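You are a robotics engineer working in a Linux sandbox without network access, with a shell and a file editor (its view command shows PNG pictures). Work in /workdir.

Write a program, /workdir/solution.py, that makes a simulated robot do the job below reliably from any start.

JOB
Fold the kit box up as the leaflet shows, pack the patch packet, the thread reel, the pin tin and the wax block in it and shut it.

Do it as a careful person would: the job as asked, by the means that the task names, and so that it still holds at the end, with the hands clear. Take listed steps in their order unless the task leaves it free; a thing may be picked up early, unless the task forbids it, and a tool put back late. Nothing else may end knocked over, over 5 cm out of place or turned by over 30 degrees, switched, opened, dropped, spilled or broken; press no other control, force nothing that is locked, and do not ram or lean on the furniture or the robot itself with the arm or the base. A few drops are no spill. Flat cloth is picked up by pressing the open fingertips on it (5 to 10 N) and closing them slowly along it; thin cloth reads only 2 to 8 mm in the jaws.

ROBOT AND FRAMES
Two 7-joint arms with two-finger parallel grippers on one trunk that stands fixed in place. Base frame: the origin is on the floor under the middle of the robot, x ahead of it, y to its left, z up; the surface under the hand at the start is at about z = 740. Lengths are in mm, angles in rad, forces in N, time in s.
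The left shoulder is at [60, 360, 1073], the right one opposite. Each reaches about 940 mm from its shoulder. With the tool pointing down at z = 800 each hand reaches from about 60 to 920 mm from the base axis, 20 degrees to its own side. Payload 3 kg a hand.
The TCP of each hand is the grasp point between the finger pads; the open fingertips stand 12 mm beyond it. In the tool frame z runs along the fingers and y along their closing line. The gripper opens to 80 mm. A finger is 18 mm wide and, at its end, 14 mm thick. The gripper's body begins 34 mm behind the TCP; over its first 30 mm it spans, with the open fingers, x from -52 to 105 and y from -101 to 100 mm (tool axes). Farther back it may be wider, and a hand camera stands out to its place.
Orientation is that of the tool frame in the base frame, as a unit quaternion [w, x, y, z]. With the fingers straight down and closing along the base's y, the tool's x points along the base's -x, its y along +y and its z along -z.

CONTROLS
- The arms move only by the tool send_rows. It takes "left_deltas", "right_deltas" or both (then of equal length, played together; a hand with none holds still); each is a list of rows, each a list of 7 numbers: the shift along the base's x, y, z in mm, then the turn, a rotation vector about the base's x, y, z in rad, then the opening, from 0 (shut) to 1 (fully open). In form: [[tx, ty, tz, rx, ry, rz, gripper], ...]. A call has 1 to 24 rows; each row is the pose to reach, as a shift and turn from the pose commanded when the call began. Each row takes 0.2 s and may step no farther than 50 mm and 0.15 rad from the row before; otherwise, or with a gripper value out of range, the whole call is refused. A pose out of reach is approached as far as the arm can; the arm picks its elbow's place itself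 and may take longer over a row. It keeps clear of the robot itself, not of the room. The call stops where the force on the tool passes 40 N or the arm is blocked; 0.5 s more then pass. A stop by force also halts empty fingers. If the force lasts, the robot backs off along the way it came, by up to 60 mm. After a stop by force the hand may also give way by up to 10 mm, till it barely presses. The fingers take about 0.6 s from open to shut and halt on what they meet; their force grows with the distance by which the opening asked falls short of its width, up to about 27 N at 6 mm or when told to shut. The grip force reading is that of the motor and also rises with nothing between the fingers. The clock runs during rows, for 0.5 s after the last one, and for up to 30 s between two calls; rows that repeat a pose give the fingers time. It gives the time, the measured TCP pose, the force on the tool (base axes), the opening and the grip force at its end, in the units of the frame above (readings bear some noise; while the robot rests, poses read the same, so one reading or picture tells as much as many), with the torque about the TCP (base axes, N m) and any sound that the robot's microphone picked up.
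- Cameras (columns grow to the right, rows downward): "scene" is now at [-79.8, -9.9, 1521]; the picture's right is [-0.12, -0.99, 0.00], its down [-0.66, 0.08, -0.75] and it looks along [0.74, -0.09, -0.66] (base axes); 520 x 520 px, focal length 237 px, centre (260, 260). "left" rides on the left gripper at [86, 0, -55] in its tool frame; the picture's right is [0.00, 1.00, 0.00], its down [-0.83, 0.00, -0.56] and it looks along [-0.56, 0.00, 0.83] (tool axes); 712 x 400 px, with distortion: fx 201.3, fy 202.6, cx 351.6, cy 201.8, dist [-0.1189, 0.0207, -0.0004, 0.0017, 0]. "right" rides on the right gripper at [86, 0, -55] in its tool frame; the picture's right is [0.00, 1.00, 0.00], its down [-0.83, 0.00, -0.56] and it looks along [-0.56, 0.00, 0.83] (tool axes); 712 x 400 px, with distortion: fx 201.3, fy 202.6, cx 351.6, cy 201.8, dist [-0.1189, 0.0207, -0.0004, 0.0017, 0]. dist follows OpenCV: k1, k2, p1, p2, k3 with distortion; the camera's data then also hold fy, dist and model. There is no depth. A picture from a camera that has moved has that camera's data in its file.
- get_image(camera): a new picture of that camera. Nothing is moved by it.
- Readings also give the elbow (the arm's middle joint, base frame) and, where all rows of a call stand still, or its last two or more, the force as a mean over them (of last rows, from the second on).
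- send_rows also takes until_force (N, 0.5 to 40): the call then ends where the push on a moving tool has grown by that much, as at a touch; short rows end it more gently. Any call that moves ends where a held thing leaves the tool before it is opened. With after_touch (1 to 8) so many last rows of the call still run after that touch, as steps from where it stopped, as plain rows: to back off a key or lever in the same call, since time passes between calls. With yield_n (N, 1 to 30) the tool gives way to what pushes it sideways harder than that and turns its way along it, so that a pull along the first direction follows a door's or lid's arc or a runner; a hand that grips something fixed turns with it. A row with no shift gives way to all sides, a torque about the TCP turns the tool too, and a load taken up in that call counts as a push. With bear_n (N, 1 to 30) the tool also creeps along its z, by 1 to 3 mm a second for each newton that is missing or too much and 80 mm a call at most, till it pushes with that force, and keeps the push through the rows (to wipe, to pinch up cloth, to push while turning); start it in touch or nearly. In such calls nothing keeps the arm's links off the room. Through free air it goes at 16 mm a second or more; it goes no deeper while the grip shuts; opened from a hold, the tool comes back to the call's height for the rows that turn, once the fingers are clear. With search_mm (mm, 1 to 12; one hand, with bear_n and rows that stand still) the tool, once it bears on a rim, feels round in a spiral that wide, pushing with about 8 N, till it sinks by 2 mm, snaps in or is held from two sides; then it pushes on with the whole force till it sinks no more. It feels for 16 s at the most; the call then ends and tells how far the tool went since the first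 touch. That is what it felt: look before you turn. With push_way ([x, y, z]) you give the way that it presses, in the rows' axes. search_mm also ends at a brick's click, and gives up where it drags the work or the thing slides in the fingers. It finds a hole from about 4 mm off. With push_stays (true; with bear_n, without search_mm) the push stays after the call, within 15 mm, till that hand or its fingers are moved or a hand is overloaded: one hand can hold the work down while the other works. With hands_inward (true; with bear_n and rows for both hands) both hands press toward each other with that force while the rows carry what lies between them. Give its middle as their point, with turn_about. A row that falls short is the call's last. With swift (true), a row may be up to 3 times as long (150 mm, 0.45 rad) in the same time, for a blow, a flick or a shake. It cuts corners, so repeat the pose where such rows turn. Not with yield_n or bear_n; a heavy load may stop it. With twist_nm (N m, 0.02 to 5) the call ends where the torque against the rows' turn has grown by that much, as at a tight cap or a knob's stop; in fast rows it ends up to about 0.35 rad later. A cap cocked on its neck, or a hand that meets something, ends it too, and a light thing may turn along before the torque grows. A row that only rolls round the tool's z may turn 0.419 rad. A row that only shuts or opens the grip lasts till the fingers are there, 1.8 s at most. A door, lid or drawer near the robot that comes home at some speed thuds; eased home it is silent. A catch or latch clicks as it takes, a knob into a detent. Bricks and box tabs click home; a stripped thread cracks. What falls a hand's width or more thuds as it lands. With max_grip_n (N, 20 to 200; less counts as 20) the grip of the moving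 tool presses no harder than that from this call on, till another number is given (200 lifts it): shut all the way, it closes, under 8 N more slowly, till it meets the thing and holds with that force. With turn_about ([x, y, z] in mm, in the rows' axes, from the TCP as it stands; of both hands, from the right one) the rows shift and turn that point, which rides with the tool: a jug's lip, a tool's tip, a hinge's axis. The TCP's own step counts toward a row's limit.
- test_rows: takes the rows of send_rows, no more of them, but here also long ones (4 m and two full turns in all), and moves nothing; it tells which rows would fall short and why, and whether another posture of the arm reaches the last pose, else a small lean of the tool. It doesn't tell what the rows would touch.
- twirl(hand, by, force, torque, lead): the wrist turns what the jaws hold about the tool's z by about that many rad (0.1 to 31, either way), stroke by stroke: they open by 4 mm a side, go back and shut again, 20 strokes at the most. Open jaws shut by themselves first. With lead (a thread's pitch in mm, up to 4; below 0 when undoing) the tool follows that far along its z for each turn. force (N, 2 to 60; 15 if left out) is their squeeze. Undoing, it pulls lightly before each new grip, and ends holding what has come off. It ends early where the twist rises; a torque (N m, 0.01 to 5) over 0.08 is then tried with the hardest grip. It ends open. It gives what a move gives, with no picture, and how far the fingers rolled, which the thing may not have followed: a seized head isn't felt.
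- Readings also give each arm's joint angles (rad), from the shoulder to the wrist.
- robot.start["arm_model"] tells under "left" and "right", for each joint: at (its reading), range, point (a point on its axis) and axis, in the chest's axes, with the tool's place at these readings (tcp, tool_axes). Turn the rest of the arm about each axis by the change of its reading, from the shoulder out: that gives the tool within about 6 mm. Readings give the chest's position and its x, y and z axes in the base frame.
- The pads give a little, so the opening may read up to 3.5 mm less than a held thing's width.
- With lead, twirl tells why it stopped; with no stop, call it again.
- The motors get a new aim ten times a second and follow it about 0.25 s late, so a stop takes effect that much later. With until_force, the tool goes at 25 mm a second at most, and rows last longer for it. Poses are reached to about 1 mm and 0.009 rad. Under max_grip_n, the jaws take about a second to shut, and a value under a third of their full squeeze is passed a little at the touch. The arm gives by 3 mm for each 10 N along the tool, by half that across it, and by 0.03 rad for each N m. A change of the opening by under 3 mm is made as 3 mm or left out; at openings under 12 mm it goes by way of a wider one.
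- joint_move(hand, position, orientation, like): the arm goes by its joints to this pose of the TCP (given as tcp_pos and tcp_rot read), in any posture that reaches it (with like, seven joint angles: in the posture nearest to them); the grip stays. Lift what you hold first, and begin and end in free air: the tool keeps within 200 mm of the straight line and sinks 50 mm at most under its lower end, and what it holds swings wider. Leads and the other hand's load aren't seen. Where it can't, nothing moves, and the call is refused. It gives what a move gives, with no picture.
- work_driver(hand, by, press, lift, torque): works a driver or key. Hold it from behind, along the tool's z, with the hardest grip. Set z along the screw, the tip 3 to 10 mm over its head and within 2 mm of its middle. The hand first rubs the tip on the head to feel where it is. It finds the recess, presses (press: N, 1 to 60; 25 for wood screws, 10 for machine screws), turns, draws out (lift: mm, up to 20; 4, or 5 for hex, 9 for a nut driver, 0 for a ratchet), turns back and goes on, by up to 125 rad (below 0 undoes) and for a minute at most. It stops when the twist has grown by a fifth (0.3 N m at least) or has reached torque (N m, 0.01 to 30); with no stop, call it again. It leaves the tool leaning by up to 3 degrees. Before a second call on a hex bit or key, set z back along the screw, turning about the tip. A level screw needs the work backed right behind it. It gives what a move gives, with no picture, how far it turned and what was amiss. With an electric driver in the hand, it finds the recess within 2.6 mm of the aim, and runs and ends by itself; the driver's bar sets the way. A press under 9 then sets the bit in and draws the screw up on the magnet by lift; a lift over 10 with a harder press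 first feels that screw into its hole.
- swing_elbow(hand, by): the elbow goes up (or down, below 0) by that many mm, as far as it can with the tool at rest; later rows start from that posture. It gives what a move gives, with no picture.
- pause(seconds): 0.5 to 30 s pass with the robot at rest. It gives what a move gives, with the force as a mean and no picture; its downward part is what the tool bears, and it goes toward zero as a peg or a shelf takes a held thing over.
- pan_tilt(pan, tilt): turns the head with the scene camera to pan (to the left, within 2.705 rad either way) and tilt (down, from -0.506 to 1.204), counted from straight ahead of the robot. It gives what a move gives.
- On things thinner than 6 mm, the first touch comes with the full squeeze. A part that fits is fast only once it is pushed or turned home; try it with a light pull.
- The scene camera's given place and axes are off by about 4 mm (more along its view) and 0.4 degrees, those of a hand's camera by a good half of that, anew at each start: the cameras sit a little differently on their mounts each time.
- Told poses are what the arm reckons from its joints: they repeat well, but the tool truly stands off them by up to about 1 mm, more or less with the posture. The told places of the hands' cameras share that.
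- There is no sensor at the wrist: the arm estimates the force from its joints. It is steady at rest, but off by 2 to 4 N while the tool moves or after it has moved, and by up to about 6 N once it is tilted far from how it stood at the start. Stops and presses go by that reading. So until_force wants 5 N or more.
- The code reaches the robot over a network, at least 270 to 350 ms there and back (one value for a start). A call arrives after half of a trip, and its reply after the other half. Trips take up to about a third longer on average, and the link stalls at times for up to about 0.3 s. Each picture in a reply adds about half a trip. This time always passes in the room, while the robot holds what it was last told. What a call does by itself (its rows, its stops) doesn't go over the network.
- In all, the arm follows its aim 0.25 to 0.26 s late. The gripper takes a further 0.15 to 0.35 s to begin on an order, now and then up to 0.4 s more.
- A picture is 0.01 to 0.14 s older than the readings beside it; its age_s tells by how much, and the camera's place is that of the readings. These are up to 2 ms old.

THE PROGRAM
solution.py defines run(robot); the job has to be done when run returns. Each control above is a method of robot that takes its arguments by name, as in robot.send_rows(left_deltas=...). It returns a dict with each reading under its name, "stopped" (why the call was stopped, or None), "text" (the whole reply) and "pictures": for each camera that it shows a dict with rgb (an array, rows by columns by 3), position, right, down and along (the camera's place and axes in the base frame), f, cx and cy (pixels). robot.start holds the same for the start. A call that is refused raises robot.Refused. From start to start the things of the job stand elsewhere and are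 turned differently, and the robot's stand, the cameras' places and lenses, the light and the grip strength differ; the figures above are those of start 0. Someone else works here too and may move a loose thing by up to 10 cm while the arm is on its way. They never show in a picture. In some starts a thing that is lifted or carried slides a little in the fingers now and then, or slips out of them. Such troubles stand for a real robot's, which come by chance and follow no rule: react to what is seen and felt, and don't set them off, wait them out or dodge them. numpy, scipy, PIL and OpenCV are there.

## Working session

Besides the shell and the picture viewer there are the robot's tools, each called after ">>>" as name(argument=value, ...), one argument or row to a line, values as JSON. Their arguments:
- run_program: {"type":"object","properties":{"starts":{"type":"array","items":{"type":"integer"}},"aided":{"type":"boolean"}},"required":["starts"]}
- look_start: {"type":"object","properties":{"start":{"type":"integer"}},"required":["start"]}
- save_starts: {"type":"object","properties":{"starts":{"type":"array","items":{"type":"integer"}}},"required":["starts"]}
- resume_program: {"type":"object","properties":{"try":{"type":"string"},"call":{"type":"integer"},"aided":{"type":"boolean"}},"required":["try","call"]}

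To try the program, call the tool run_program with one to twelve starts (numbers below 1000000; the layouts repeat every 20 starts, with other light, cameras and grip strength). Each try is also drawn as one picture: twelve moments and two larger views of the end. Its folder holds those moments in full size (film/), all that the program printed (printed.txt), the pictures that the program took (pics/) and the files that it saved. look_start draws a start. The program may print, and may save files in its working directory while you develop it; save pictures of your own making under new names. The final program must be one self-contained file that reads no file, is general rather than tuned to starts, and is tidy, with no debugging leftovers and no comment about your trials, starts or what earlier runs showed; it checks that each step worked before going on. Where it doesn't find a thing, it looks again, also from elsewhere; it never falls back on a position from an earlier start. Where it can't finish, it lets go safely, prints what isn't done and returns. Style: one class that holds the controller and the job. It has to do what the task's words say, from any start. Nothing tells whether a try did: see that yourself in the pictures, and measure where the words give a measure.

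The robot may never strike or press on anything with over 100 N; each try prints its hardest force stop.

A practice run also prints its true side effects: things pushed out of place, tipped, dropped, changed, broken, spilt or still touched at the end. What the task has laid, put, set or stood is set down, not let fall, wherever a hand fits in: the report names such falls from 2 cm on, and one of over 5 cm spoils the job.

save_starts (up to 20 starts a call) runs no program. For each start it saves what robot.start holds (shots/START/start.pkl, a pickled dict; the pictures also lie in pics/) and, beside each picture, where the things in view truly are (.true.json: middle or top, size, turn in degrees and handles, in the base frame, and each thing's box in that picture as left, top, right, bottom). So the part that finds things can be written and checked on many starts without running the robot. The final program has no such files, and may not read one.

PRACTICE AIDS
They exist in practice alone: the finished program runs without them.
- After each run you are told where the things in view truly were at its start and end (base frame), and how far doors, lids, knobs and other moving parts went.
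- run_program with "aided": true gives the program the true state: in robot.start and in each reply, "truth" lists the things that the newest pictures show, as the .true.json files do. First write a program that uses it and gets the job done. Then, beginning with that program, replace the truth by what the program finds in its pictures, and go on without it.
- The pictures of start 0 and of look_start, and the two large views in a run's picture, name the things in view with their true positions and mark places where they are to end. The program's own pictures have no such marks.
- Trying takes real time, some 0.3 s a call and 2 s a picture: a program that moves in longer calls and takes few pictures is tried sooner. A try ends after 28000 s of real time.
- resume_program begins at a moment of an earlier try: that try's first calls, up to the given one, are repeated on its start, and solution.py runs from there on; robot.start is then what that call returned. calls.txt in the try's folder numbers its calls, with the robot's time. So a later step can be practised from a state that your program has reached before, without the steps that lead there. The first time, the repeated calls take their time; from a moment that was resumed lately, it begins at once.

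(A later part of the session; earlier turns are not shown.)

```bash
cd /workdir && sed -n 1,420p main.py
```

```text
"""Fold the kit box, pack the four things in it and shut it.

Box frame: X to the box's right, Y towards its lid, Z up from the table; mm and degrees.
A place is (x, y, yaw) on the table. A hand pose is (x, y, z, azimuth of the hand's camera,
lean towards x, lean towards y, opening); with no lean the fingers point straight down.
"""
import cv2
import numpy as np
from scipy.spatial.transform import Rotation

L, R = 'left', 'right'
OTHER = {L: R, R: L}
SIGN = {L: -1, R: 1}                # side of the box
TABLE = 740.0
SHOULDER = {L: (60, 360, 1073), R: (60, -360, 1073)}
WRIST_MIDDLE = {L: -45, R: 45}      # camera azimuth at mid wrist travel, from the way to the shoulder
WRIST_LENGTH, WRIST_REACH, WRIST_TURN = 330, 770, 150
TIP, TIP_CORNER, PAD = (0, 0, 12), (-9, 0, 12), (0, 0, 6)
FINGER = 14                         # from the shut pads to a finger's back
HOVER = 105                         # fingertip height that clears the walls
PAD_HEIGHT = 12.5                   # of the pads over a held thing's underside

FRONT_STATION = (490, -135, 180)    # both arms reach the sides and the front wall here
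BACK_STATION = (480, 45, 180)       # and the lid here
BENCH = (280, 1000, -480, 560)      # x and y range in which things are looked for

MID = 1.5                           # creases lie in the middle of the card
WALL, SIDE_X, EAR_Y, FLOOR_Y, LID_X, LID_Y, FLAP_Y = 51, 86.5, 78.3, 81.6, 82, 132.6, 286


def cos(degrees):
    return np.cos(np.radians(degrees))


def sin(degrees):
    return np.sin(np.radians(degrees))


def wrap(degrees):
    return (degrees + 180) % 360 - 180


def way(degrees):
    return np.array([cos(degrees), sin(degrees)])


def turn(vector):
    """Rotation matrix of a rotation vector in degrees."""
    return cv2.Rodrigues(np.radians(np.array(vector, float)))[0]


def tool_axes(pose):
    return turn([-pose[5], pose[4], 0]) @ turn([0, 0, pose[3]]) @ np.diag([1.0, -1, -1])


def placed(points, place, height=0):
    """Points of a thing's own frame, in the base frame."""
    return np.asarray(points, float) @ turn([0, 0, place[2]]).T + (place[0], place[1], TABLE + height)


def local(points, place):
    """Points of the base frame, in a thing's own frame."""
    return (np.asarray(points, float) - (place[0], place[1], TABLE)) @ turn([0, 0, place[2]])


def between(a, b, share):
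    """The place that lies so far along from place a to place b."""
    return np.array(a) + share * np.array([b[0] - a[0], b[1] - a[1], wrap(b[2] - a[2])])


def prism(outline, low, high):
    return np.array([(x, y, z) for z in (low, high) for x, y in outline], float)


def cuboid(x0, x1, y0, y1, z0, z1):
    return prism([(x0, y0), (x1, y0), (x1, y1), (x0, y1)], z0, z1)


def ring(radius, corners):
    return [radius * way(90 + 360 * k / corners) for k in range(corners)]


def edge_points(solid, spacing=5):
    """Points along the edges of a prism's two faces."""
    return np.vstack([np.linspace(a, b, int(np.linalg.norm(b - a) / spacing) + 2)
                      for face in np.split(solid, 2) for a, b in zip(face, np.roll(face, 1, axis=0))])


def sample(image, pixels):
    return cv2.remap(image, pixels.astype(np.float32), None, cv2.INTER_LINEAR)


def hand_solids(opening):
    """The gripper as boxes in the tool frame: body, back block, camera, wrist and fingers."""
    solids = [cuboid(-32, 32, -100, 100, -125, -34), cuboid(-52, 0, -16, 16, -100, -45),
              cuboid(0, 105, -22, 22, -100, -49), cuboid(-60, 60, -70, 70, -300, -125)]
    for s in (1, -1):
        pad = opening / 2
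        solids += [cuboid(-9, 9, s * pad, s * (pad + 14), -6, 12),
                   cuboid(-9, 9, s * (pad + 2), s * (pad + 20), -20, -6),
                   cuboid(-9, 9, s * (pad + 6), s * (pad + 26), -34, -20)]
    return solids


def box_panels():
    """Panel name: (parent, point on its crease, crease axis, outline as it lies flat)."""
    def rect(half, y0, y1):
        return [(-half, y0), (half, y0), (half, y1), (-half, y1)]

    panels = {
        'floor': (None, None, None, rect(SIDE_X, -FLOOR_Y, FLOOR_Y)),
        'front wall': ('floor', (0, -FLOOR_Y), (-1, 0), rect(87.5, -LID_Y - 1, -FLOOR_Y)),
        'wall top': ('front wall', (0, -LID_Y), (-1, 0), rect(83, -140.3, -LID_Y)),
        'inner wall': ('wall top', (0, -139.3), (-1, 0), rect(82.5, -188.5, -139.3)),
        'back wall': ('floor', (0, FLOOR_Y), (1, 0), rect(86, FLOOR_Y, LID_Y)),
        'lid': ('back wall', (0, LID_Y), (1, 0), rect(LID_X, LID_Y, FLAP_Y)),
        'lid flap': ('lid', (0, FLAP_Y), (1, 0), [(-77, FLAP_Y), (77, FLAP_Y), (65, 328), (-65, 328)]),
    }
    side = np.array([(SIDE_X, -EAR_Y), (137.5, -EAR_Y), (137.5, EAR_Y), (SIDE_X, EAR_Y)])
    ear = np.array([(89.3, EAR_Y), (135.7, EAR_Y), (135.7, 118), (125.8, 138), (89.3, 138)])
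    wing = np.array([(LID_X, 139), (93, 142), (103, 150), (113, 163), (125, 186), (125, 262.5), (LID_X, 279)])
    for name, s in SIGN.items():
        panels[name + ' side'] = ('floor', (s * SIDE_X, 0), (0, -s), side * (s, 1))
        panels[name + ' front ear'] = (name + ' side', (0, -EAR_Y), (-1, 0), ear * (s, -1))
        panels[name + ' back ear'] = (name + ' side', (0, EAR_Y), (1, 0), ear * (s, 1))
        panels[name + ' lid wing'] = ('lid', (s * LID_X, 0), (0, -s), wing * (s, 1))
    return panels


PANELS = box_panels()

# Panels that are raised by their cut edge: outward way, distance of the crease, length.
EDGES = {'right side': (way(0), SIDE_X, 51.3), 'left side': (way(180), SIDE_X, 51.3),
         'right lid wing': (way(0), LID_X, 43), 'left lid wing': (way(180), LID_X, 43),
         'inner wall': (way(270), LID_Y, 54.9), 'lid flap': (way(90), FLAP_Y, 42)}

# looks: convex parts by colour; grips: (hand azimuth, width) in the thing's frame;
# slot: X and Y where it is lowered into the box, and the Y to which it is then slid.
THINGS = {
    'patch packet': dict(
        solid=cuboid(-62.5, 62.5, -23, 23, 0, 20), symmetry=180, slot=(-32, 2, 6),
        looks={'pale': [cuboid(-18, 18, -22, 22, 4, 20)],
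               'brown': [cuboid(-61.5, -19, -22, 22, 4, 18), cuboid(19, 61.5, -22, 22, 4, 18)]},
        grips=[(0, 46), (180, 46)]),
    'thread reel': dict(
        solid=prism(ring(20, 18), 0, 28), symmetry=20, slot=(33, 35, 53),
        looks={'pale': [prism(ring(20, 18), 26.5, 28)]},
        grips=[(a, 40) for a in range(0, 360, 20)]),
    'pin tin': dict(
        solid=cuboid(-29, 29, -18, 18, 0, 19), symmetry=180, slot=(33, -18, 2.5),
        looks={'red': [cuboid(-28.5, 28.5, -17.5, 17.5, 15, 19)]},
        grips=[(0, 36), (180, 36), (90, 58), (270, 58)]),
    'wax block': dict(
        solid=prism(ring(20.8, 6), 0, 18), symmetry=60, slot=(33, -50, -48),
        looks={'yellow': [prism(ring(20.8, 6), 0, 18)]},
        grips=[(a, 36) for a in range(30, 360, 60)]),
}

# The leaflet leans on a stand; it is known by the three brown figures in its lowest row.
LEAFLET_STAND = np.array([(x, y, z) for y in (-212, 212) for x, z in ((0, 0), (193, 0), (135, 265), (125, 265))], float)
LEAFLET_FIGURES = [np.array([(up * sin(27), y, up * cos(27)) for y, up in figure]) for figure in (
    [(195, 60), (154, 87), (105, 66), (145, 38)],
    [(77, 58), (32, 91), (-28, 67), (-26, 50), (17, 16), (76, 42)],
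    [(-93, 14), (-93, 83), (-157, 83), (-157, 14)])]


class KitBoxJob:
    """Drives both arms and does the job. A step that goes wrong raises RuntimeError."""

    def __init__(self, robot):
        self.robot = robot
        self.reply = robot.start
        self.aim = {}                               # commanded pose of each hand
        for hand in (L, R):
            self.aim[hand] = self.measured(hand)
        self.pins = {L: None, R: None}              # how and where a hand pins the box
        self.gripped = {L: None, R: None}           # what a hand has in its jaws
        self.mount = {camera: np.zeros(6) for camera in (L, R, 'scene')}
        self.card_colour = {}                       # the card's colour in each camera
        self.box = None                             # place of the box
        self.fold = dict.fromkeys(PANELS, 0.0)      # angle of each crease
        self.things = {}                            # place of each thing
        self.leaflet = None                         # place of the middle of its foot
        self.bare = None                            # map of the room on the table, in mm
        self.clutter = np.zeros((0, 3))             # points on other things

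    # ---- Moving ----

    def wrist_middle(self, hand, position):
        """The azimuth at which the wrist is in the middle of its travel."""
        x, y = np.subtract(SHOULDER[hand][:2], position[:2])
        return np.degrees(np.arctan2(y, x)) % 360 + WRIST_MIDDLE[hand]

    def reaches(self, hand, pose):
        wrist = pose[:3] - WRIST_LENGTH * tool_axes(pose)[:, 2]
        return (np.linalg.norm(wrist - SHOULDER[hand]) < WRIST_REACH
                and abs(pose[3] - self.wrist_middle(hand, pose)) < WRIST_TURN)

    def measured(self, hand):
        w, x, y, z = self.reply[hand + '_tcp_rot']
        axes = Rotation.from_quat([x, y, z, w]).as_matrix()
        position = np.array(self.reply[hand + '_tcp_pos'], float)
        back = -axes[:, 2]
        lean = back[:2] / max(np.hypot(*back[:2]), 1e-9) * np.degrees(np.arccos(np.clip(back[2], -1, 1)))
        camera = turn([lean[1], -lean[0], 0]) @ axes[:, 0]
        near = self.aim[hand][3] if hand in self.aim else self.wrist_middle(hand, position)
        azimuth = near + wrap(np.degrees(np.arctan2(camera[1], camera[0])) - near)
        return np.array([*position, azimuth, *lean, self.reply[hand + '_width']])

    def force(self, hand):
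        return np.array(self.reply[hand + '_contact_force'], float)

    def at(self, hand, x, y, z, azimuth, opening=0, lean=(0, 0), point=TIP, place=None):
        """The pose that puts a point of the tool at x, y, z of a place's frame (by default the box's)."""
        place = self.box if place is None else place
        position = placed((x, y, z), place)
        middle = self.wrist_middle(hand, position)
        pose = np.array([*position, middle + wrap(azimuth + place[2] - middle),
                         *(turn([0, 0, place[2]])[:2, :2] @ lean), opening])
        pose[:3] -= tool_axes(pose) @ point
        return pose

    def changed(self, pose, height=None, rise=0, opening=None):
        pose = pose.copy()
        pose[2] = (pose[2] if height is None else TABLE + TIP[2] + height) + rise
        pose[6] = pose[6] if opening is None else opening
        return pose

    def move(self, ways, step=40, turn_step=7.4, **options):
        """Take the hands through their lists of poses together; returns what was heard on the way."""
        rows = {}
        for hand, poses in ways.items():
            rows[hand], a = [], self.aim[hand]
            for b in poses:
                d = b - a
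                size = max(np.linalg.norm(d[:3]) / step, (abs(d[3]) + np.hypot(d[4], d[5])) / turn_step)
                rows[hand] += list(np.linspace(a, b, max(1, int(np.ceil(size - 1e-6))) + 1)[1:])
                a = b
        count = max(map(len, rows.values()))
        heard = ''
        for first in range(0, count, 24):
            part = {hand: (poses + [poses[-1]] * count)[first:min(first + 24, count)]
                    for hand, poses in rows.items()}
            self.send(part, options)
            heard += self.reply.get('heard') or ''
            if self.reply['stopped']:
                for hand in rows:
                    self.aim[hand][:6] = self.measured(hand)[:6]
                if 'until_force' in options:
                    break
                raise RuntimeError(self.reply['stopped'])
        return heard

    def send(self, rows, options):
        call = {}
        for hand, poses in rows.items():
            a = self.aim[hand]
            call[hand + '_deltas'] = [
                [*map(float, b[:3] - a[:3]),
                 *map(float, Rotation.from_matrix(tool_axes(b) @ tool_axes(a).T).as_rotvec()),
                 float(np.clip(b[6] / 80, 0, 1))] for b in poses]
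        self.reply = self.robot.send_rows(**call, **options)
        self.aim.update({hand: poses[-1].copy() for hand, poses in rows.items()})

    def fly(self, hand, poses, step=40):
        """Move through free air, and make up for it if the arm ends off its aim."""
        self.move({hand: poses}, step)
        for _ in range(2):
            now = self.measured(hand)
            if np.abs(now - poses[-1])[:6].max() < 1.6:
                return
            self.aim[hand][:6] = now[:6]
            self.move({hand: poses[-1:]}, 20)
        if np.abs(self.measured(hand) - poses[-1])[:6].max() > 6:
            self.aim[hand][:6] = self.measured(hand)[:6]
            raise RuntimeError(f'the {hand} hand falls short of its aim')

    def rise(self, hand, height=HOVER):
        if self.pins[hand]:
            self.pins[hand] = None
            self.move({hand: [self.changed(self.aim[hand], rise=14)]}, 4)
        if self.aim[hand][2] < TABLE + height:
            self.move({hand: [self.changed(self.aim[hand], height)]})

    def travel(self, hand, *poses):
        """Leave the work upwards and go through these poses."""
        self.rise(hand)
        self.fly(hand, list(poses))

    def aside(self, hand, pose):
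        """The pose, shifted to the hand's own side."""
        pose = self.changed(pose, 150)
        pose[1] = np.clip(pose[1] + np.sign(SHOULDER[hand][1]) * 180, -470, 470)
        pose[0] = min(pose[0], 520)
        return pose

    def rest(self, hand):
        """Put a hand at its own side, out of the other's way and the head camera's view."""
        pose = self.at(hand, 0, 0, 240, 0, 80, place=(420, np.sign(SHOULDER[hand][1]) * 420, 180))
        if np.abs(pose - self.aim[hand]).max() > 1:
            self.travel(hand, *([self.aside(hand, self.aim[hand])] if self.aim[hand][2] < pose[2] - 50 else []), pose)

    def set_jaws(self, hand, opening, **options):
        self.move({hand: [self.changed(self.aim[hand], opening=opening)] * 3}, **options)
        return self.reply[hand + '_width']

    def pin(self, hand, x, y, azimuth, opening=0, lean=(0, 0), z=3, force=23):
        """Pin the box to the table with the fingertips."""
        def over(height):
            return self.at(hand, x, y, z + height, azimuth, opening, lean)

        self.travel(hand, self.aside(hand, over(0)), over(max(55, HOVER - z)))
        self.move({hand: [over(9)]}, 25)
        idle = self.force(hand)[2]
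        self.pins[hand] = ((x, y, azimuth, opening, lean), placed((x, y, 0), self.box))
        trial = force / 4
        self.move({hand: [over(height) for height in (6, 4, 2.8, 2, 1.4, 0.8, 0.2, -0.4, -1)]
                   + [over(-trial * share) for share in (0.33, 0.5, 0.75, 1)]})
        depth = np.clip(trial * force / max(self.force(hand)[2] - idle, 1), 3, 12)
        self.move({hand: [over(-depth)]}, 2)
        if self.force(hand)[2] - idle < force / 3:
            raise RuntimeError(f'the {hand} hand does not bear on the box')

    def set_up(self, hand, spot, *pin, height=130):
        """Bring a hand over its spot (x, y, azimuth), pin the box with the other and look at it."""
        other = OTHER[hand]

        def pinned():
            return (self.pins[other] and self.pins[other][0] == (*pin, 0, (0, 0))[:5]
                    and np.linalg.norm(self.pins[other][1] - placed((*pin[:2], 0), self.box)) < 9)

        for _ in range(3):
            if not pinned():
                self.rise(hand)
                self.travel(other, self.aside(other, self.aim[other]))
            self.travel(hand, self.at(hand, *spot[:2], height, spot[2]))
            view = self.look(hand)
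            if np.linalg.norm(self.aim[hand][:2] - placed((*spot[:2], 0), self.box)[:2]) > 20:
                continue
            if not pinned():
                self.pin(other, *pin)
                view = self.look(hand)
            if pinned():
                return view
        raise RuntimeError('the box does not lie still')

    # ---- Seeing ----

    def picture(self, camera):
        self.reply = self.robot.get_image(camera=camera)
        return self.reply['pictures'][camera]

    def view(self, camera):
        """A new picture, undistorted, as maps of how well each pixel fits each colour (1 at best)."""
        picture = self.picture(camera)
        focal, size = (355, (780, 780)) if camera == 'scene' else (300, (1100, 620))
        given = np.array([[picture['f'], 0, picture['cx'] - 0.5],
                          [0, picture.get('fy', picture['f']), picture['cy'] - 0.5], [0, 0, 1]])
        lens = np.array([[focal, 0, size[0] / 2], [0, focal, size[1] / 2], [0, 0, 1]])
        maps = cv2.initUndistortRectifyMap(given, np.array(picture.get('dist', np.zeros(5)), float), None,
                                           lens, size, cv2.CV_32FC1)
        rgb = cv2.GaussianBlur(np.asarray(picture['rgb'], np.float32), (0, 0), 0.6)
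        rgb = cv2.remap(rgb, *maps, cv2.INTER_LINEAR, borderValue=(-1e6,) * 3)
        view = self.mounted(dict(lens=lens, seen=(rgb[..., 0] >= 0).astype(np.uint8), told=(
            np.array(picture['position']), np.array([picture['right'], picture['down'], picture['along']]))),
            self.mount[camera])
        view['seen'] &= 1 - self.outline(view, self.hands_in_view(camera), grow=4)
        r, g, b = np.log(np.maximum(rgb, 0) + 4).transpose(2, 0, 1)
        colour = np.dstack([r - g, g - b, g])
        if camera not in self.card_colour:
            self.card_colour[camera] = self.card_sample(view, colour)
        red, yellow, light = (colour - self.card_colour[camera].astype(np.float32)).transpose(2, 0, 1)
        table = np.minimum(1.7 - np.hypot(red + 0.12, yellow + 0.125) / 0.035, (light + 0.4) / 0.2)
        mat = np.minimum(1.7 - np.hypot(red + 0.235, yellow + 0.335) / 0.05, (0.2 - light) / 0.1)
        fits = {'card': (red + yellow + 0.12) / 0.1,
                'brown': np.minimum((red + 0.01) / 0.08, (0.25 - np.abs(yellow - red + 0.1)) / 0.08),
                'red': np.minimum((red - yellow - 0.35) / 0.25, (red - 0.1) / 0.1),
                'yellow': np.minimum((yellow - 0.27) / 0.2, (yellow - red - 0.15) / 0.15),
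                'pale': (light - yellow - 0.42) / 0.22,
                'cloth': (-0.42 - red) / 0.1,
                'bare': np.maximum(table, mat)}
        view.update({name: np.clip(fit, -4, 1) * view['seen'] for name, fit in fits.items()}, light=light)
        return view

    def mounted(self, view, error):
        """The view from a camera that sits off its told place by this shift and turn."""
        position, axes = view['told']
        return {**view, 'position': position + error[:3] @ axes, 'matrix': view['lens'] @ turn(error[3:]) @ axes}

    def hands_in_view(self, camera):
        solids = []
        for hand in (L, R):
            pose = self.measured(hand)
            parts = hand_solids(pose[6])
            if hand == camera:
                parts = [cuboid(-22, 22, -98, 98, -60, -34)] + parts[4:]
            solids += [edge_points(part, 12) @ tool_axes(pose).T + pose[:3] for part in parts]
        return solids

    def card_sample(self, view, colour):
        """The card's colour: read off the box, or before that is found, judged from the table's."""
        if self.box is None:
            table = self.outline(view, [placed(cuboid(350, 900, -400, 300, 0, 0), (0, 0, 0))])
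            samples = colour[table & view['seen'] > 0]
            warmth = samples[:, 0] + samples[:, 1]
            low, high = np.percentile(warmth, (5, 95))
            return np.median(samples[np.abs(warmth - 0.58 * high - 0.42 * low) < 0.08], axis=0) + (0.12, 0.125, -0.22)
        card = self.outline(view, self.box_solids()) & view['seen'] > 0
        if card.sum() < 500:
            raise RuntimeError('the box is not in view')
        return np.median(colour[card], axis=0)

    def project(self, view, points):
        """Pixels of base frame points, and whether they lie in front of the camera."""
        points = (points - view['position']) @ view['matrix'].T
        return points[..., :2] / np.maximum(points[..., 2:], 8), points[..., 2] > 8

    def outline(self, view, solids, grow=0):
        """Mask of the pixels that these convex solids cover."""
        mask = np.zeros(view['seen'].shape, np.uint8)
```

```bash
cd /workdir && sed -n 420,830p main.py
```

```text
        mask = np.zeros(view['seen'].shape, np.uint8)
        for solid in solids:
            pixels, ahead = self.project(view, solid)
            if ahead.sum() > 2:
                cv2.fillConvexPoly(mask, cv2.convexHull(np.round(16 * pixels[ahead]).astype(np.int32)), 1, shift=4)
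        return cv2.dilate(mask, np.ones((2 * grow + 1,) * 2, np.uint8)) if grow else mask

    def rim(self, view, solids, outer=True):
        """Points on the rims of convex solids, as blends of their corners, with normals in the picture."""
        corners = np.vstack(solids)
        pixels, ahead = self.project(view, corners)
        blends, normals, first = [np.zeros((0, len(corners)))], [np.zeros((0, 2))], 0
        for solid in solids:
            own = np.arange(first, first + len(solid))
            first += len(solid)
            if not ahead[own].all():
                continue
            hull = own[cv2.convexHull(pixels[own].astype(np.float32), returnPoints=False)[:, 0]]
            for a, b in zip(hull, np.roll(hull, -1)):
                count, (du, dv) = int(np.linalg.norm(corners[a] - corners[b]) / 3.4), pixels[b] - pixels[a]
                if count and np.hypot(du, dv) > 2:
                    blend = np.zeros((count, len(corners)))
                    blend[:, a] = (np.arange(count) + 0.5) / count
                    blend[:, b] = 1 - blend[:, a]
                    blends.append(blend)
                    normals.append(np.tile(np.array([dv, -du]) / np.hypot(du, dv), (count, 1)))
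        blends, normals = np.vstack(blends), np.vstack(normals)
        if not len(blends):
            return blends, normals
        across = self.project(view, blends @ corners)[0][:, None] + normals[:, None] * [[-5], [0], [2.5], [5]]
        keep = sample(view['seen'], across).min(axis=1) > 0
        if outer:
            keep &= sample(self.outline(view, solids), across[:, 2:]).max(axis=1) == 0
        return blends[keep], normals[keep]

    def edges(self, image, pixels, normals, reach):
        """For each pixel, how far along its normal the image drops most, and by how much."""
        offsets = np.arange(-reach - 2, reach + 2.1, 0.5)
        lines = pixels[:, None] + normals[:, None] * offsets[:, None]
        profile = sum(sample(image, lines + k * normals[:, None, ::-1] * (1, -1)) for k in (-1.5, 0, 1.5)) / 3
        drop, offsets = profile[:, :-6] - profile[:, 6:], offsets[3:-3]
        best = np.clip((np.minimum(drop, 2 + drop / 10) * (1 - 0.4 * (offsets / reach) ** 2)).argmax(axis=1),
                       1, len(offsets) - 2)
        a, b, c = (drop[np.arange(len(best)), best + k] for k in (-1, 0, 1))
        return offsets[best] + np.clip((a - c) / np.minimum(a - 2 * b + c, -1e-6), -2, 2) / 4, b

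    def fit(self, model, values, spread, reach=14):
        """Adjust values till the model's rims lie on edges. The model gives (view, colour, solids) triples.

        Returns the values and the share of the rims that has an edge under it.
        """
        first = np.array(values, float)
        values, share = first.copy(), 0.0
        for reach in np.geomspace(reach, 3, 7):
            rows, misses, hits = [np.diag(1 / np.array(spread, float))], [(first - values) / spread], []
            nudged = [model(values + step) for step in 0.05 * np.eye(len(values))]
            for k, (view, colour, solids) in enumerate(model(values)):
                blends, normals = self.rim(view, solids)
                if not len(blends):
                    continue
                pixels = self.project(view, blends @ np.vstack(solids))[0]
                offsets, drops = self.edges(view[colour], pixels, normals, reach)
                slopes = [((self.project(parts[k][0], blends @ np.vstack(parts[k][2]))[0] - pixels) * normals).sum(1)
                          for parts in nudged]
                weights = 0.5 * np.clip(drops, 0, 1) / np.sqrt(1 + (3 * offsets / reach) ** 2)
                rows.append(np.array(slopes).T / 0.05 * weights[:, None])
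                misses.append(offsets * weights)
                hits += list((np.abs(offsets) < 2) & (drops > 0.5))
            values += np.linalg.lstsq(np.vstack(rows), np.concatenate(misses), rcond=None)[0]
            share = np.sum(hits) / max(len(hits), 16)
        return values, share

    def best_cover(self, view, solids, place, span):
        """The place, within this span of the given one, where the solids cover most card."""
        card = np.maximum(view['card'], -1)

        def cover(place):
            mask = self.outline(view, [placed(solid, place) for solid in solids])
            return cv2.mean(card, mask)[0] * cv2.countNonZero(mask)

        for steps in ((30, 30, 10), (10, 10, 3)):
            x, y, yaw = (step * np.arange(-(half // step), half // step + 1) for half, step in zip(span, steps))
            place = max(place + np.array(np.meshgrid(x, y, yaw)).reshape(3, -1).T, key=cover)
            span = (20, 20, 6)
        return place

    def top_view(self, view, colour, area, height, cell):
        """A colour's map over the area (x0, x1, y0, y1) at this height; rows go along y."""
        x, y = np.meshgrid(np.arange(*area[:2], cell), np.arange(*area[2:], cell))
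        pixels, ahead = self.project(view, np.dstack([x, y, np.full(x.shape, TABLE + height)]))
        return np.maximum(sample(view[colour], pixels), -1) * ahead

    def search(self, view, looks, area, yaws, cell):
        """The place in the area where a thing's top matches best, and how well (1 at best)."""
        corners = np.vstack(sum(looks.values(), []))
        maps = {colour: self.top_view(view, colour, area, corners[:, 2].max(), cell) for colour in looks}
        rim = round(10 / cell)
        half = int(np.hypot(corners[:, 0], corners[:, 1]).max() / cell) + rim + 1
        best = (None, -9)
        for yaw in yaws:
            matches = []
            for colour, solids in looks.items():
                inner = np.zeros((2 * half + 1,) * 2, np.uint8)
                for solid in solids:
                    pixels = np.round(placed(solid, (0, 0, yaw))[:, :2] / cell + half).astype(np.int32)
                    cv2.fillConvexPoly(inner, cv2.convexHull(pixels), 1)
                outer = cv2.dilate(inner, np.ones((2 * rim + 1,) * 2, np.uint8)) - inner
                matches.append(cv2.filter2D(maps[colour], -1, (inner / inner.sum() - outer / outer.sum()) / 2,
                                            borderType=cv2.BORDER_CONSTANT))
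            match = (np.min(matches, axis=0) + np.mean(matches, axis=0)) / 2
            row, column = np.unravel_index(match.argmax(), match.shape)
            if match.max() > best[1]:
                best = (np.array([area[0] + column * cell, area[2] + row * cell, yaw], float), match.max())
        return best

    # ---- Seeing the box ----

    def panels(self, **angles):
        """The panels in the box frame, folded as far as is known."""
        fold = {**self.fold, **angles}
        frames, solids = {}, []
        for name, (parent, point, axis, outline) in PANELS.items():
            rotation, shift = frames.get(parent, (np.eye(3), np.array([0, 0, MID])))
            if parent:
                bend, point = turn(np.array([*axis, 0]) * fold[name]), np.array([*point, 0])
                rotation, shift = rotation @ bend, shift + rotation @ (point - bend @ point)
            frames[name] = rotation, shift
            solids.append(prism(outline, -1.2, 1.2) @ rotation.T + shift)
        return solids

    def box_solids(self, place=None, **angles):
        return [placed(panel, self.box if place is None else place) for panel in self.panels(**angles)]

    def fit_box(self, view, place, reach=20):
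        """Fit the box's place to the picture; tells whether it fits well."""
        panels = self.panels()
        place, share = self.fit(lambda place: [(view, 'card', [placed(panel, place) for panel in panels])],
                                place, (10, 10, 4), reach)
        if share > 0.55:
            self.box = place
        return share > 0.55

    def look(self, camera):
        """Find the box anew; if it is not where it was, search round about."""
        view = self.view(camera)
        if not self.fit_box(view, self.box):
            if not self.fit_box(view, self.best_cover(view, self.panels(), self.box, (120, 120, 30))):
                raise RuntimeError('the box is not seen clearly')
        return view

    def angle(self, view, panel, low, high):
        """The angle within these bounds at which the panel's edges show best."""
        still = self.box_solids(**{panel: low - 1})

        def showing(angle):
            total = 0.0
            for solid, before in zip(self.box_solids(**{panel: angle}), still):
                blends, normals = self.rim(view, [solid], outer=False) if np.any(solid != before) else ([], [])
                if len(blends):
                    across = self.project(view, blends @ solid)[0][:, None] + normals[:, None] * [[-1.5], [1.5]]
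                    card = np.clip(-np.diff(sample(view['card'], across))[:, 0], 0, 1)
                    light = np.clip(np.diff(sample(view['light'], across))[:, 0] / 0.2, -1, 1)
                    edge = np.unique(normals, axis=0, return_inverse=True)[1].ravel()
                    total += card.sum() + np.abs(np.bincount(edge, light)).sum()
            return total

        best = max(np.arange(low, high + 1, 2.0), key=showing)
        self.fold[panel] = max(best + np.arange(-1.5, 2, 0.5), key=showing)
        return self.fold[panel]

    def check(self, camera, panel, expected, scan, good):
        """Look whether a panel has come to stand at a good angle."""
        self.fold[panel] = expected
        view = self.view(camera)
        self.fit_box(view, self.box)
        angle = self.angle(view, panel, *scan)
        if not good[0] <= angle <= good[1]:
            raise RuntimeError(f'the {panel} stands at {angle:.0f} degrees')

    def find_box(self):
        """Find the flat box with the head's camera."""
        for hand in (L, R):
            self.rest(hand)
        self.box = None
        self.card_colour.clear()
        view = self.view('scene')
        place, _ = self.search(view, {'card': self.panels()}, (200, 1000, -640, 400), range(0, 360, 4), 6)
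        if not self.fit_box(view, place, 8):
            self.robot.pan_tilt(pan=float(np.arctan2(place[1], place[0])), tilt=0.9)
            raise RuntimeError('the box is not seen')

    def calibrate(self, hand):
        """Find how a hand's camera sits on its mount, from views of the box from three sides."""
        self.rest(OTHER[hand])
        shoulder = np.array(SHOULDER[hand][:2])
        reach = self.box[:2] - shoulder
        spot = shoulder + reach * min(1, 660 / np.linalg.norm(reach))
        views = []
        for azimuth in self.wrist_middle(hand, spot) + np.sign(WRIST_MIDDLE[hand]) * np.array([-90, 0, 90]):
            self.travel(hand, self.at(hand, 0, 0, 150, azimuth, place=(*spot, 0)))
            views.append(self.look(hand))
        panels = self.panels()

        def model(values):
            solids = [placed(panel, values[6:]) for panel in panels]
            return [(self.mounted(view, values[:6]), 'card', solids) for view in views]

        values, share = self.fit(model, [*self.mount[hand], *self.box], (4, 4, 4, 0.4, 0.4, 0.4, 20, 20, 5), 24)
        if share < 0.75:
            raise RuntimeError('the views of the box do not agree')
        self.mount[hand], self.box = values[:6], values[6:]

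    # ---- Seeing the things ----

    def without(self, view, solids, colours, value=-1):
        """The view with these solids painted over in the colours' maps."""
        hidden = self.outline(view, solids, grow=2) > 0
        return {**view, **{colour: np.where(hidden, np.float32(value), view[colour]) for colour in colours}}

    def leaflet_solids(self):
        return [] if self.leaflet is None else [placed(LEAFLET_STAND, self.leaflet)]

    def find_leaflet(self, views):
        views = [self.without(view, self.box_solids(), ['card'], 0) for view in views]
        place = self.best_cover(views[-1], LEAFLET_FIGURES, np.array([820, -200, 0]), (120, 270, 0))
        place, share = self.fit(lambda place: [(view, 'card', [placed(figure, place) for figure in LEAFLET_FIGURES])
                                               for view in views], place, (10, 10, 2), 9)
        self.leaflet = place if share > 0.35 else None

    def fit_thing(self, view, name, place, height=0):
        looks = THINGS[name]['looks']
        return self.fit(lambda place: [(view, colour, [placed(solid, place, height) for solid in solids])
                                       for colour, solids in looks.items()], place, (8, 8, 15), 9)

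    def find_thing(self, views, name, area):
        """Look for a thing within the area; notes its place and tells whether it was seen."""
        thing = THINGS[name]
        others = [placed(THINGS[other]['solid'], place) for other, place in self.things.items()
                  if other != name and THINGS[other]['looks'].keys() > thing['looks'].keys()]
        found = []
        for view in views:
            view = self.without(view, others + self.leaflet_solids(), thing['looks'])
            found.append((*self.search(view, thing['looks'], area, range(0, thing['symmetry'], 12), 3), view))
        place, match, view = max(found, key=lambda result: result[1])
        height = 2 * MID if self.in_box(place) else 0
        place, share = max((self.fit_thing(view, name, place + (0, 0, yaw), height) for yaw in (0, -20, 20)),
                           key=lambda result: result[1])
        seen = match > 0.3 and share > 0.4
        if seen:
            self.things[name] = place
        return seen

    def in_box(self, place):
        return bool(np.all(np.abs(local((*place[:2], 0), self.box)[:2]) < (73, 64)))

    def survey(self, names):
        """Find the leaflet, the room on the table and these things with the left hand's camera."""
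        self.rest(R)
        views, missing = [], list(names)
        for name in names:
            self.things.pop(name, None)
        for place in ((470, 170, 180), (640, 170, 180), (560, -20, 160), (560, 330, 200), (560, 120, 90)):
            self.rise(L, 160)
            self.fly(L, [self.at(L, 0, 0, 290, 0, place=place)])
            views.append(self.view(L))
            if len(views) >= 2:
                if self.leaflet is None:
                    self.find_leaflet(views)
                self.map_table(views)
                missing = [name for name in missing if not self.find_thing(views, name, BENCH)]
                if not missing:
                    return
        raise RuntimeError(f'the {missing[0]} is not seen')

    def map_table(self, views):
        """Note where the table is bare and where cloth lies on it."""
        bare, cloth = (np.max([cv2.medianBlur(self.top_view(view, colour, BENCH, height, 5), 5) for view in views], 0)
                       for colour, height in (('bare', 0), ('cloth', 30)))
        bare = cv2.morphologyEx((bare > 0).astype(np.uint8), cv2.MORPH_CLOSE, np.ones((15, 15), np.uint8))
        self.bare = 5 * cv2.distanceTransform(np.pad(bare[1:-1, 1:-1], 1), cv2.DIST_L2, 3)
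        rows, columns = np.nonzero(cv2.morphologyEx((cloth > 0).astype(np.uint8), cv2.MORPH_OPEN,
                                                    np.ones((8, 8), np.uint8))[::2, ::2])
        self.clutter = np.array([(BENCH[0] + 10 * x, BENCH[2] + 10 * y, TABLE + z)
                                 for y, x in zip(rows, columns) for z in (20, 60)]).reshape(-1, 3)

    # ---- Handling the things ----

    def obstacles(self, name):
        """Points on all that the hand must keep off when it handles this thing."""
        solids = self.box_solids() + [placed(THINGS[other]['solid'], place)
                                      for other, place in self.things.items() if other != name]
        points = [edge_points(solid) for solid in solids] + [self.clutter]
        for wedge in self.leaflet_solids():
            points += [edge_points(wedge, 8), np.linspace(np.linspace(wedge[0], wedge[3], 25),
                                                          np.linspace(wedge[4], wedge[7], 25), 30).reshape(-1, 3)]
        points = np.vstack(points)
        return points[points[:, 2] > TABLE + 4.5]

    def clearance(self, pose, points):
        """How near the gripper at this pose comes to the points; 25 counts as far."""
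        points = (points[np.linalg.norm(points[:, :2] - pose[:2], axis=1) < 260] - pose[:3]) @ tool_axes(pose)
        gaps = [np.linalg.norm(np.maximum(np.maximum(solid.min(0) - points, points - solid.max(0)), 0), axis=1)
                for solid in hand_solids(pose[6])]
        return np.min(gaps, initial=25)

    def gripping(self, place, grip, height=0, opening=None):
        """The left hand's pose for a grip (azimuth, width, lean, play) on a thing at this place."""
        azimuth, width, lean, play = grip
        return self.at(L, 0, 0, PAD_HEIGHT + height, azimuth, width + 2 * play if opening is None else opening,
                       lean * way(azimuth), PAD, place)

    def choose_grip(self, name, place, upright, points=None):
        """The best grip on a thing, or None. An upright one, across its narrow way, fits into the box."""
        points = self.obstacles(name) if points is None else points
        grips = THINGS[name]['grips']
        best = (-np.inf, None)
        for azimuth, width in grips:
            for lean in (0,) if upright else (0, -15, 15, -30, -42):
                for play in (9, 4):
                    grip = (azimuth, width, lean, play)
                    pose = self.gripping(place, grip)
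                    if (upright and width > grips[0][1]) or not self.reaches(L, pose):
                        continue
                    room = self.clearance(pose, points)
                    merit = room + play - abs(lean) / 4 - abs(pose[3] - self.wrist_middle(L, pose)) / 40 - width / 10
                    if room > (4 if upright else 2) and merit > best[0]:
                        best = (merit, grip)
        return best[1]

    def pick(self, name, upright):
        """Take a thing with the left hand and lift it a little; returns the grip."""
        for _ in range(4):
            before = self.things[name]
            grip = self.choose_grip(name, before, upright)
            if grip is None:
                raise RuntimeError(f'the hand finds no room at the {name}')
            self.rise(L, 130)
            over = self.gripping(before, grip, 85)
            self.fly(L, [self.changed(over, rise=max(0, self.aim[L][2] - over[2]) / 2), over])
            area = (before[0] - 190, before[0] + 190, before[1] - 190, before[1] + 190)
            if not self.find_thing([self.view(L)], name, area):
                self.survey([name])
            place = self.things[name]
            symmetry = THINGS[name]['symmetry']
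            place[2] = before[2] + (place[2] - before[2] + symmetry / 2) % symmetry - symmetry / 2
            if np.abs(place - before).max() > 12:
                continue
            self.fly(L, [self.gripping(place, grip, 40 if self.in_box(place) else 28)], 25)
            near, share = self.fit_thing(self.view(L), name, place)
            if share > 0.4 and np.abs(near - place)[:2].max() < 5:
                break
        else:
            raise RuntimeError(f'the {name} does not lie still')
        floor = 2 * MID if self.in_box(place) else 0
        self.move({L: [self.gripping(place, grip, floor)]}, 5, until_force=10)
        if self.reply['stopped']:
            raise RuntimeError(f'the fingers meet something at the {name}')
        self.gripped[L] = name
        self.set_jaws(L, 0, max_grip_n=20)
        self.check_grip(grip)
        self.move({L: [self.gripping(place, grip, 58 if floor else 34, 0)]}, 12)
        self.check_grip(grip)
        return grip

    def check_grip(self, grip):
        if not -6 < self.reply['left_width'] - grip[1] < 4:
            raise RuntimeError(f'the {self.gripped[L]} is not in the fingers')

    def set_down(self, place, grip, floor=0, slide_to=None):
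        """Lower the held thing till it stands, let go and rise."""
        self.check_grip(grip)
        self.move({L: [self.gripping(place, grip, floor + 1, 0)]}, 4, until_force=8)
        self.check_grip(grip)
        height = self.aim[L][2] - self.gripping(place, grip, floor)[2]
        if height > 14:
            raise RuntimeError(f'the {self.gripped[L]} meets something on its way down')
        if slide_to is not None:
            place = slide_to
            self.move({L: [self.gripping(place, grip, floor + height + 0.5, 0)]}, 4, until_force=8)
        self.things[self.gripped[L]] = np.array(place, float)
        self.move({L: [self.changed(self.aim[L], rise=-1.5)]})
        self.set_jaws(L, grip[1] + 6)
        self.gripped[L] = None
        self.move({L: [self.changed(self.aim[L], rise=55)]}, 12)

    def in_the_way(self, points):
        """Whether any of these points lies where the box or the fingers at work on it will go."""
        blank, margin = (-138, 138, -191, 328), 14
        zones = [(between(self.box, FRONT_STATION, share), blank) for share in np.linspace(0, 1, 14)]
        zones += [(self.box, (0, 185, -65, 65)), (FRONT_STATION, (-195, 195, -150, 65)),
                  (FRONT_STATION, (-5, 40, -285, 0)), (BACK_STATION, (-130, 130, -130, 390))]
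        for place, (x0, x1, y0, y1) in zones:
            x, y, _ = local(points, place).T
            if np.any((x > x0 - margin) & (x < x1 + margin) & (y > y0 - margin) & (y < y1 + margin)):
                return True
        return False

    def parking(self, name, grip):
        """A place near by for the thing, out of the way and easy to take it from."""
        start, points = self.things[name], self.obstacles(name)
        rim = edge_points(THINGS[name]['solid'], 15)
        spots = [(x, y) for x in range(380, 781, 20) for y in range(0, 481, 20)]
        spots.sort(key=lambda spot: np.hypot(*(spot - start[:2])))
        for room in (30, 12):
            for spot in spots:
                for yaw in start[2] + np.array([0, 30, -30, 60, -60, 90, -90]):
                    place = np.array([*spot, yaw])
                    outline = placed(rim, place)
                    cells = ((outline[:, :2] - BENCH[::2]) / 5).astype(int)
                    pose = self.gripping(place, grip)
                    if (sample(self.bare, cells[None]).min() > room and not self.in_the_way(outline)
```

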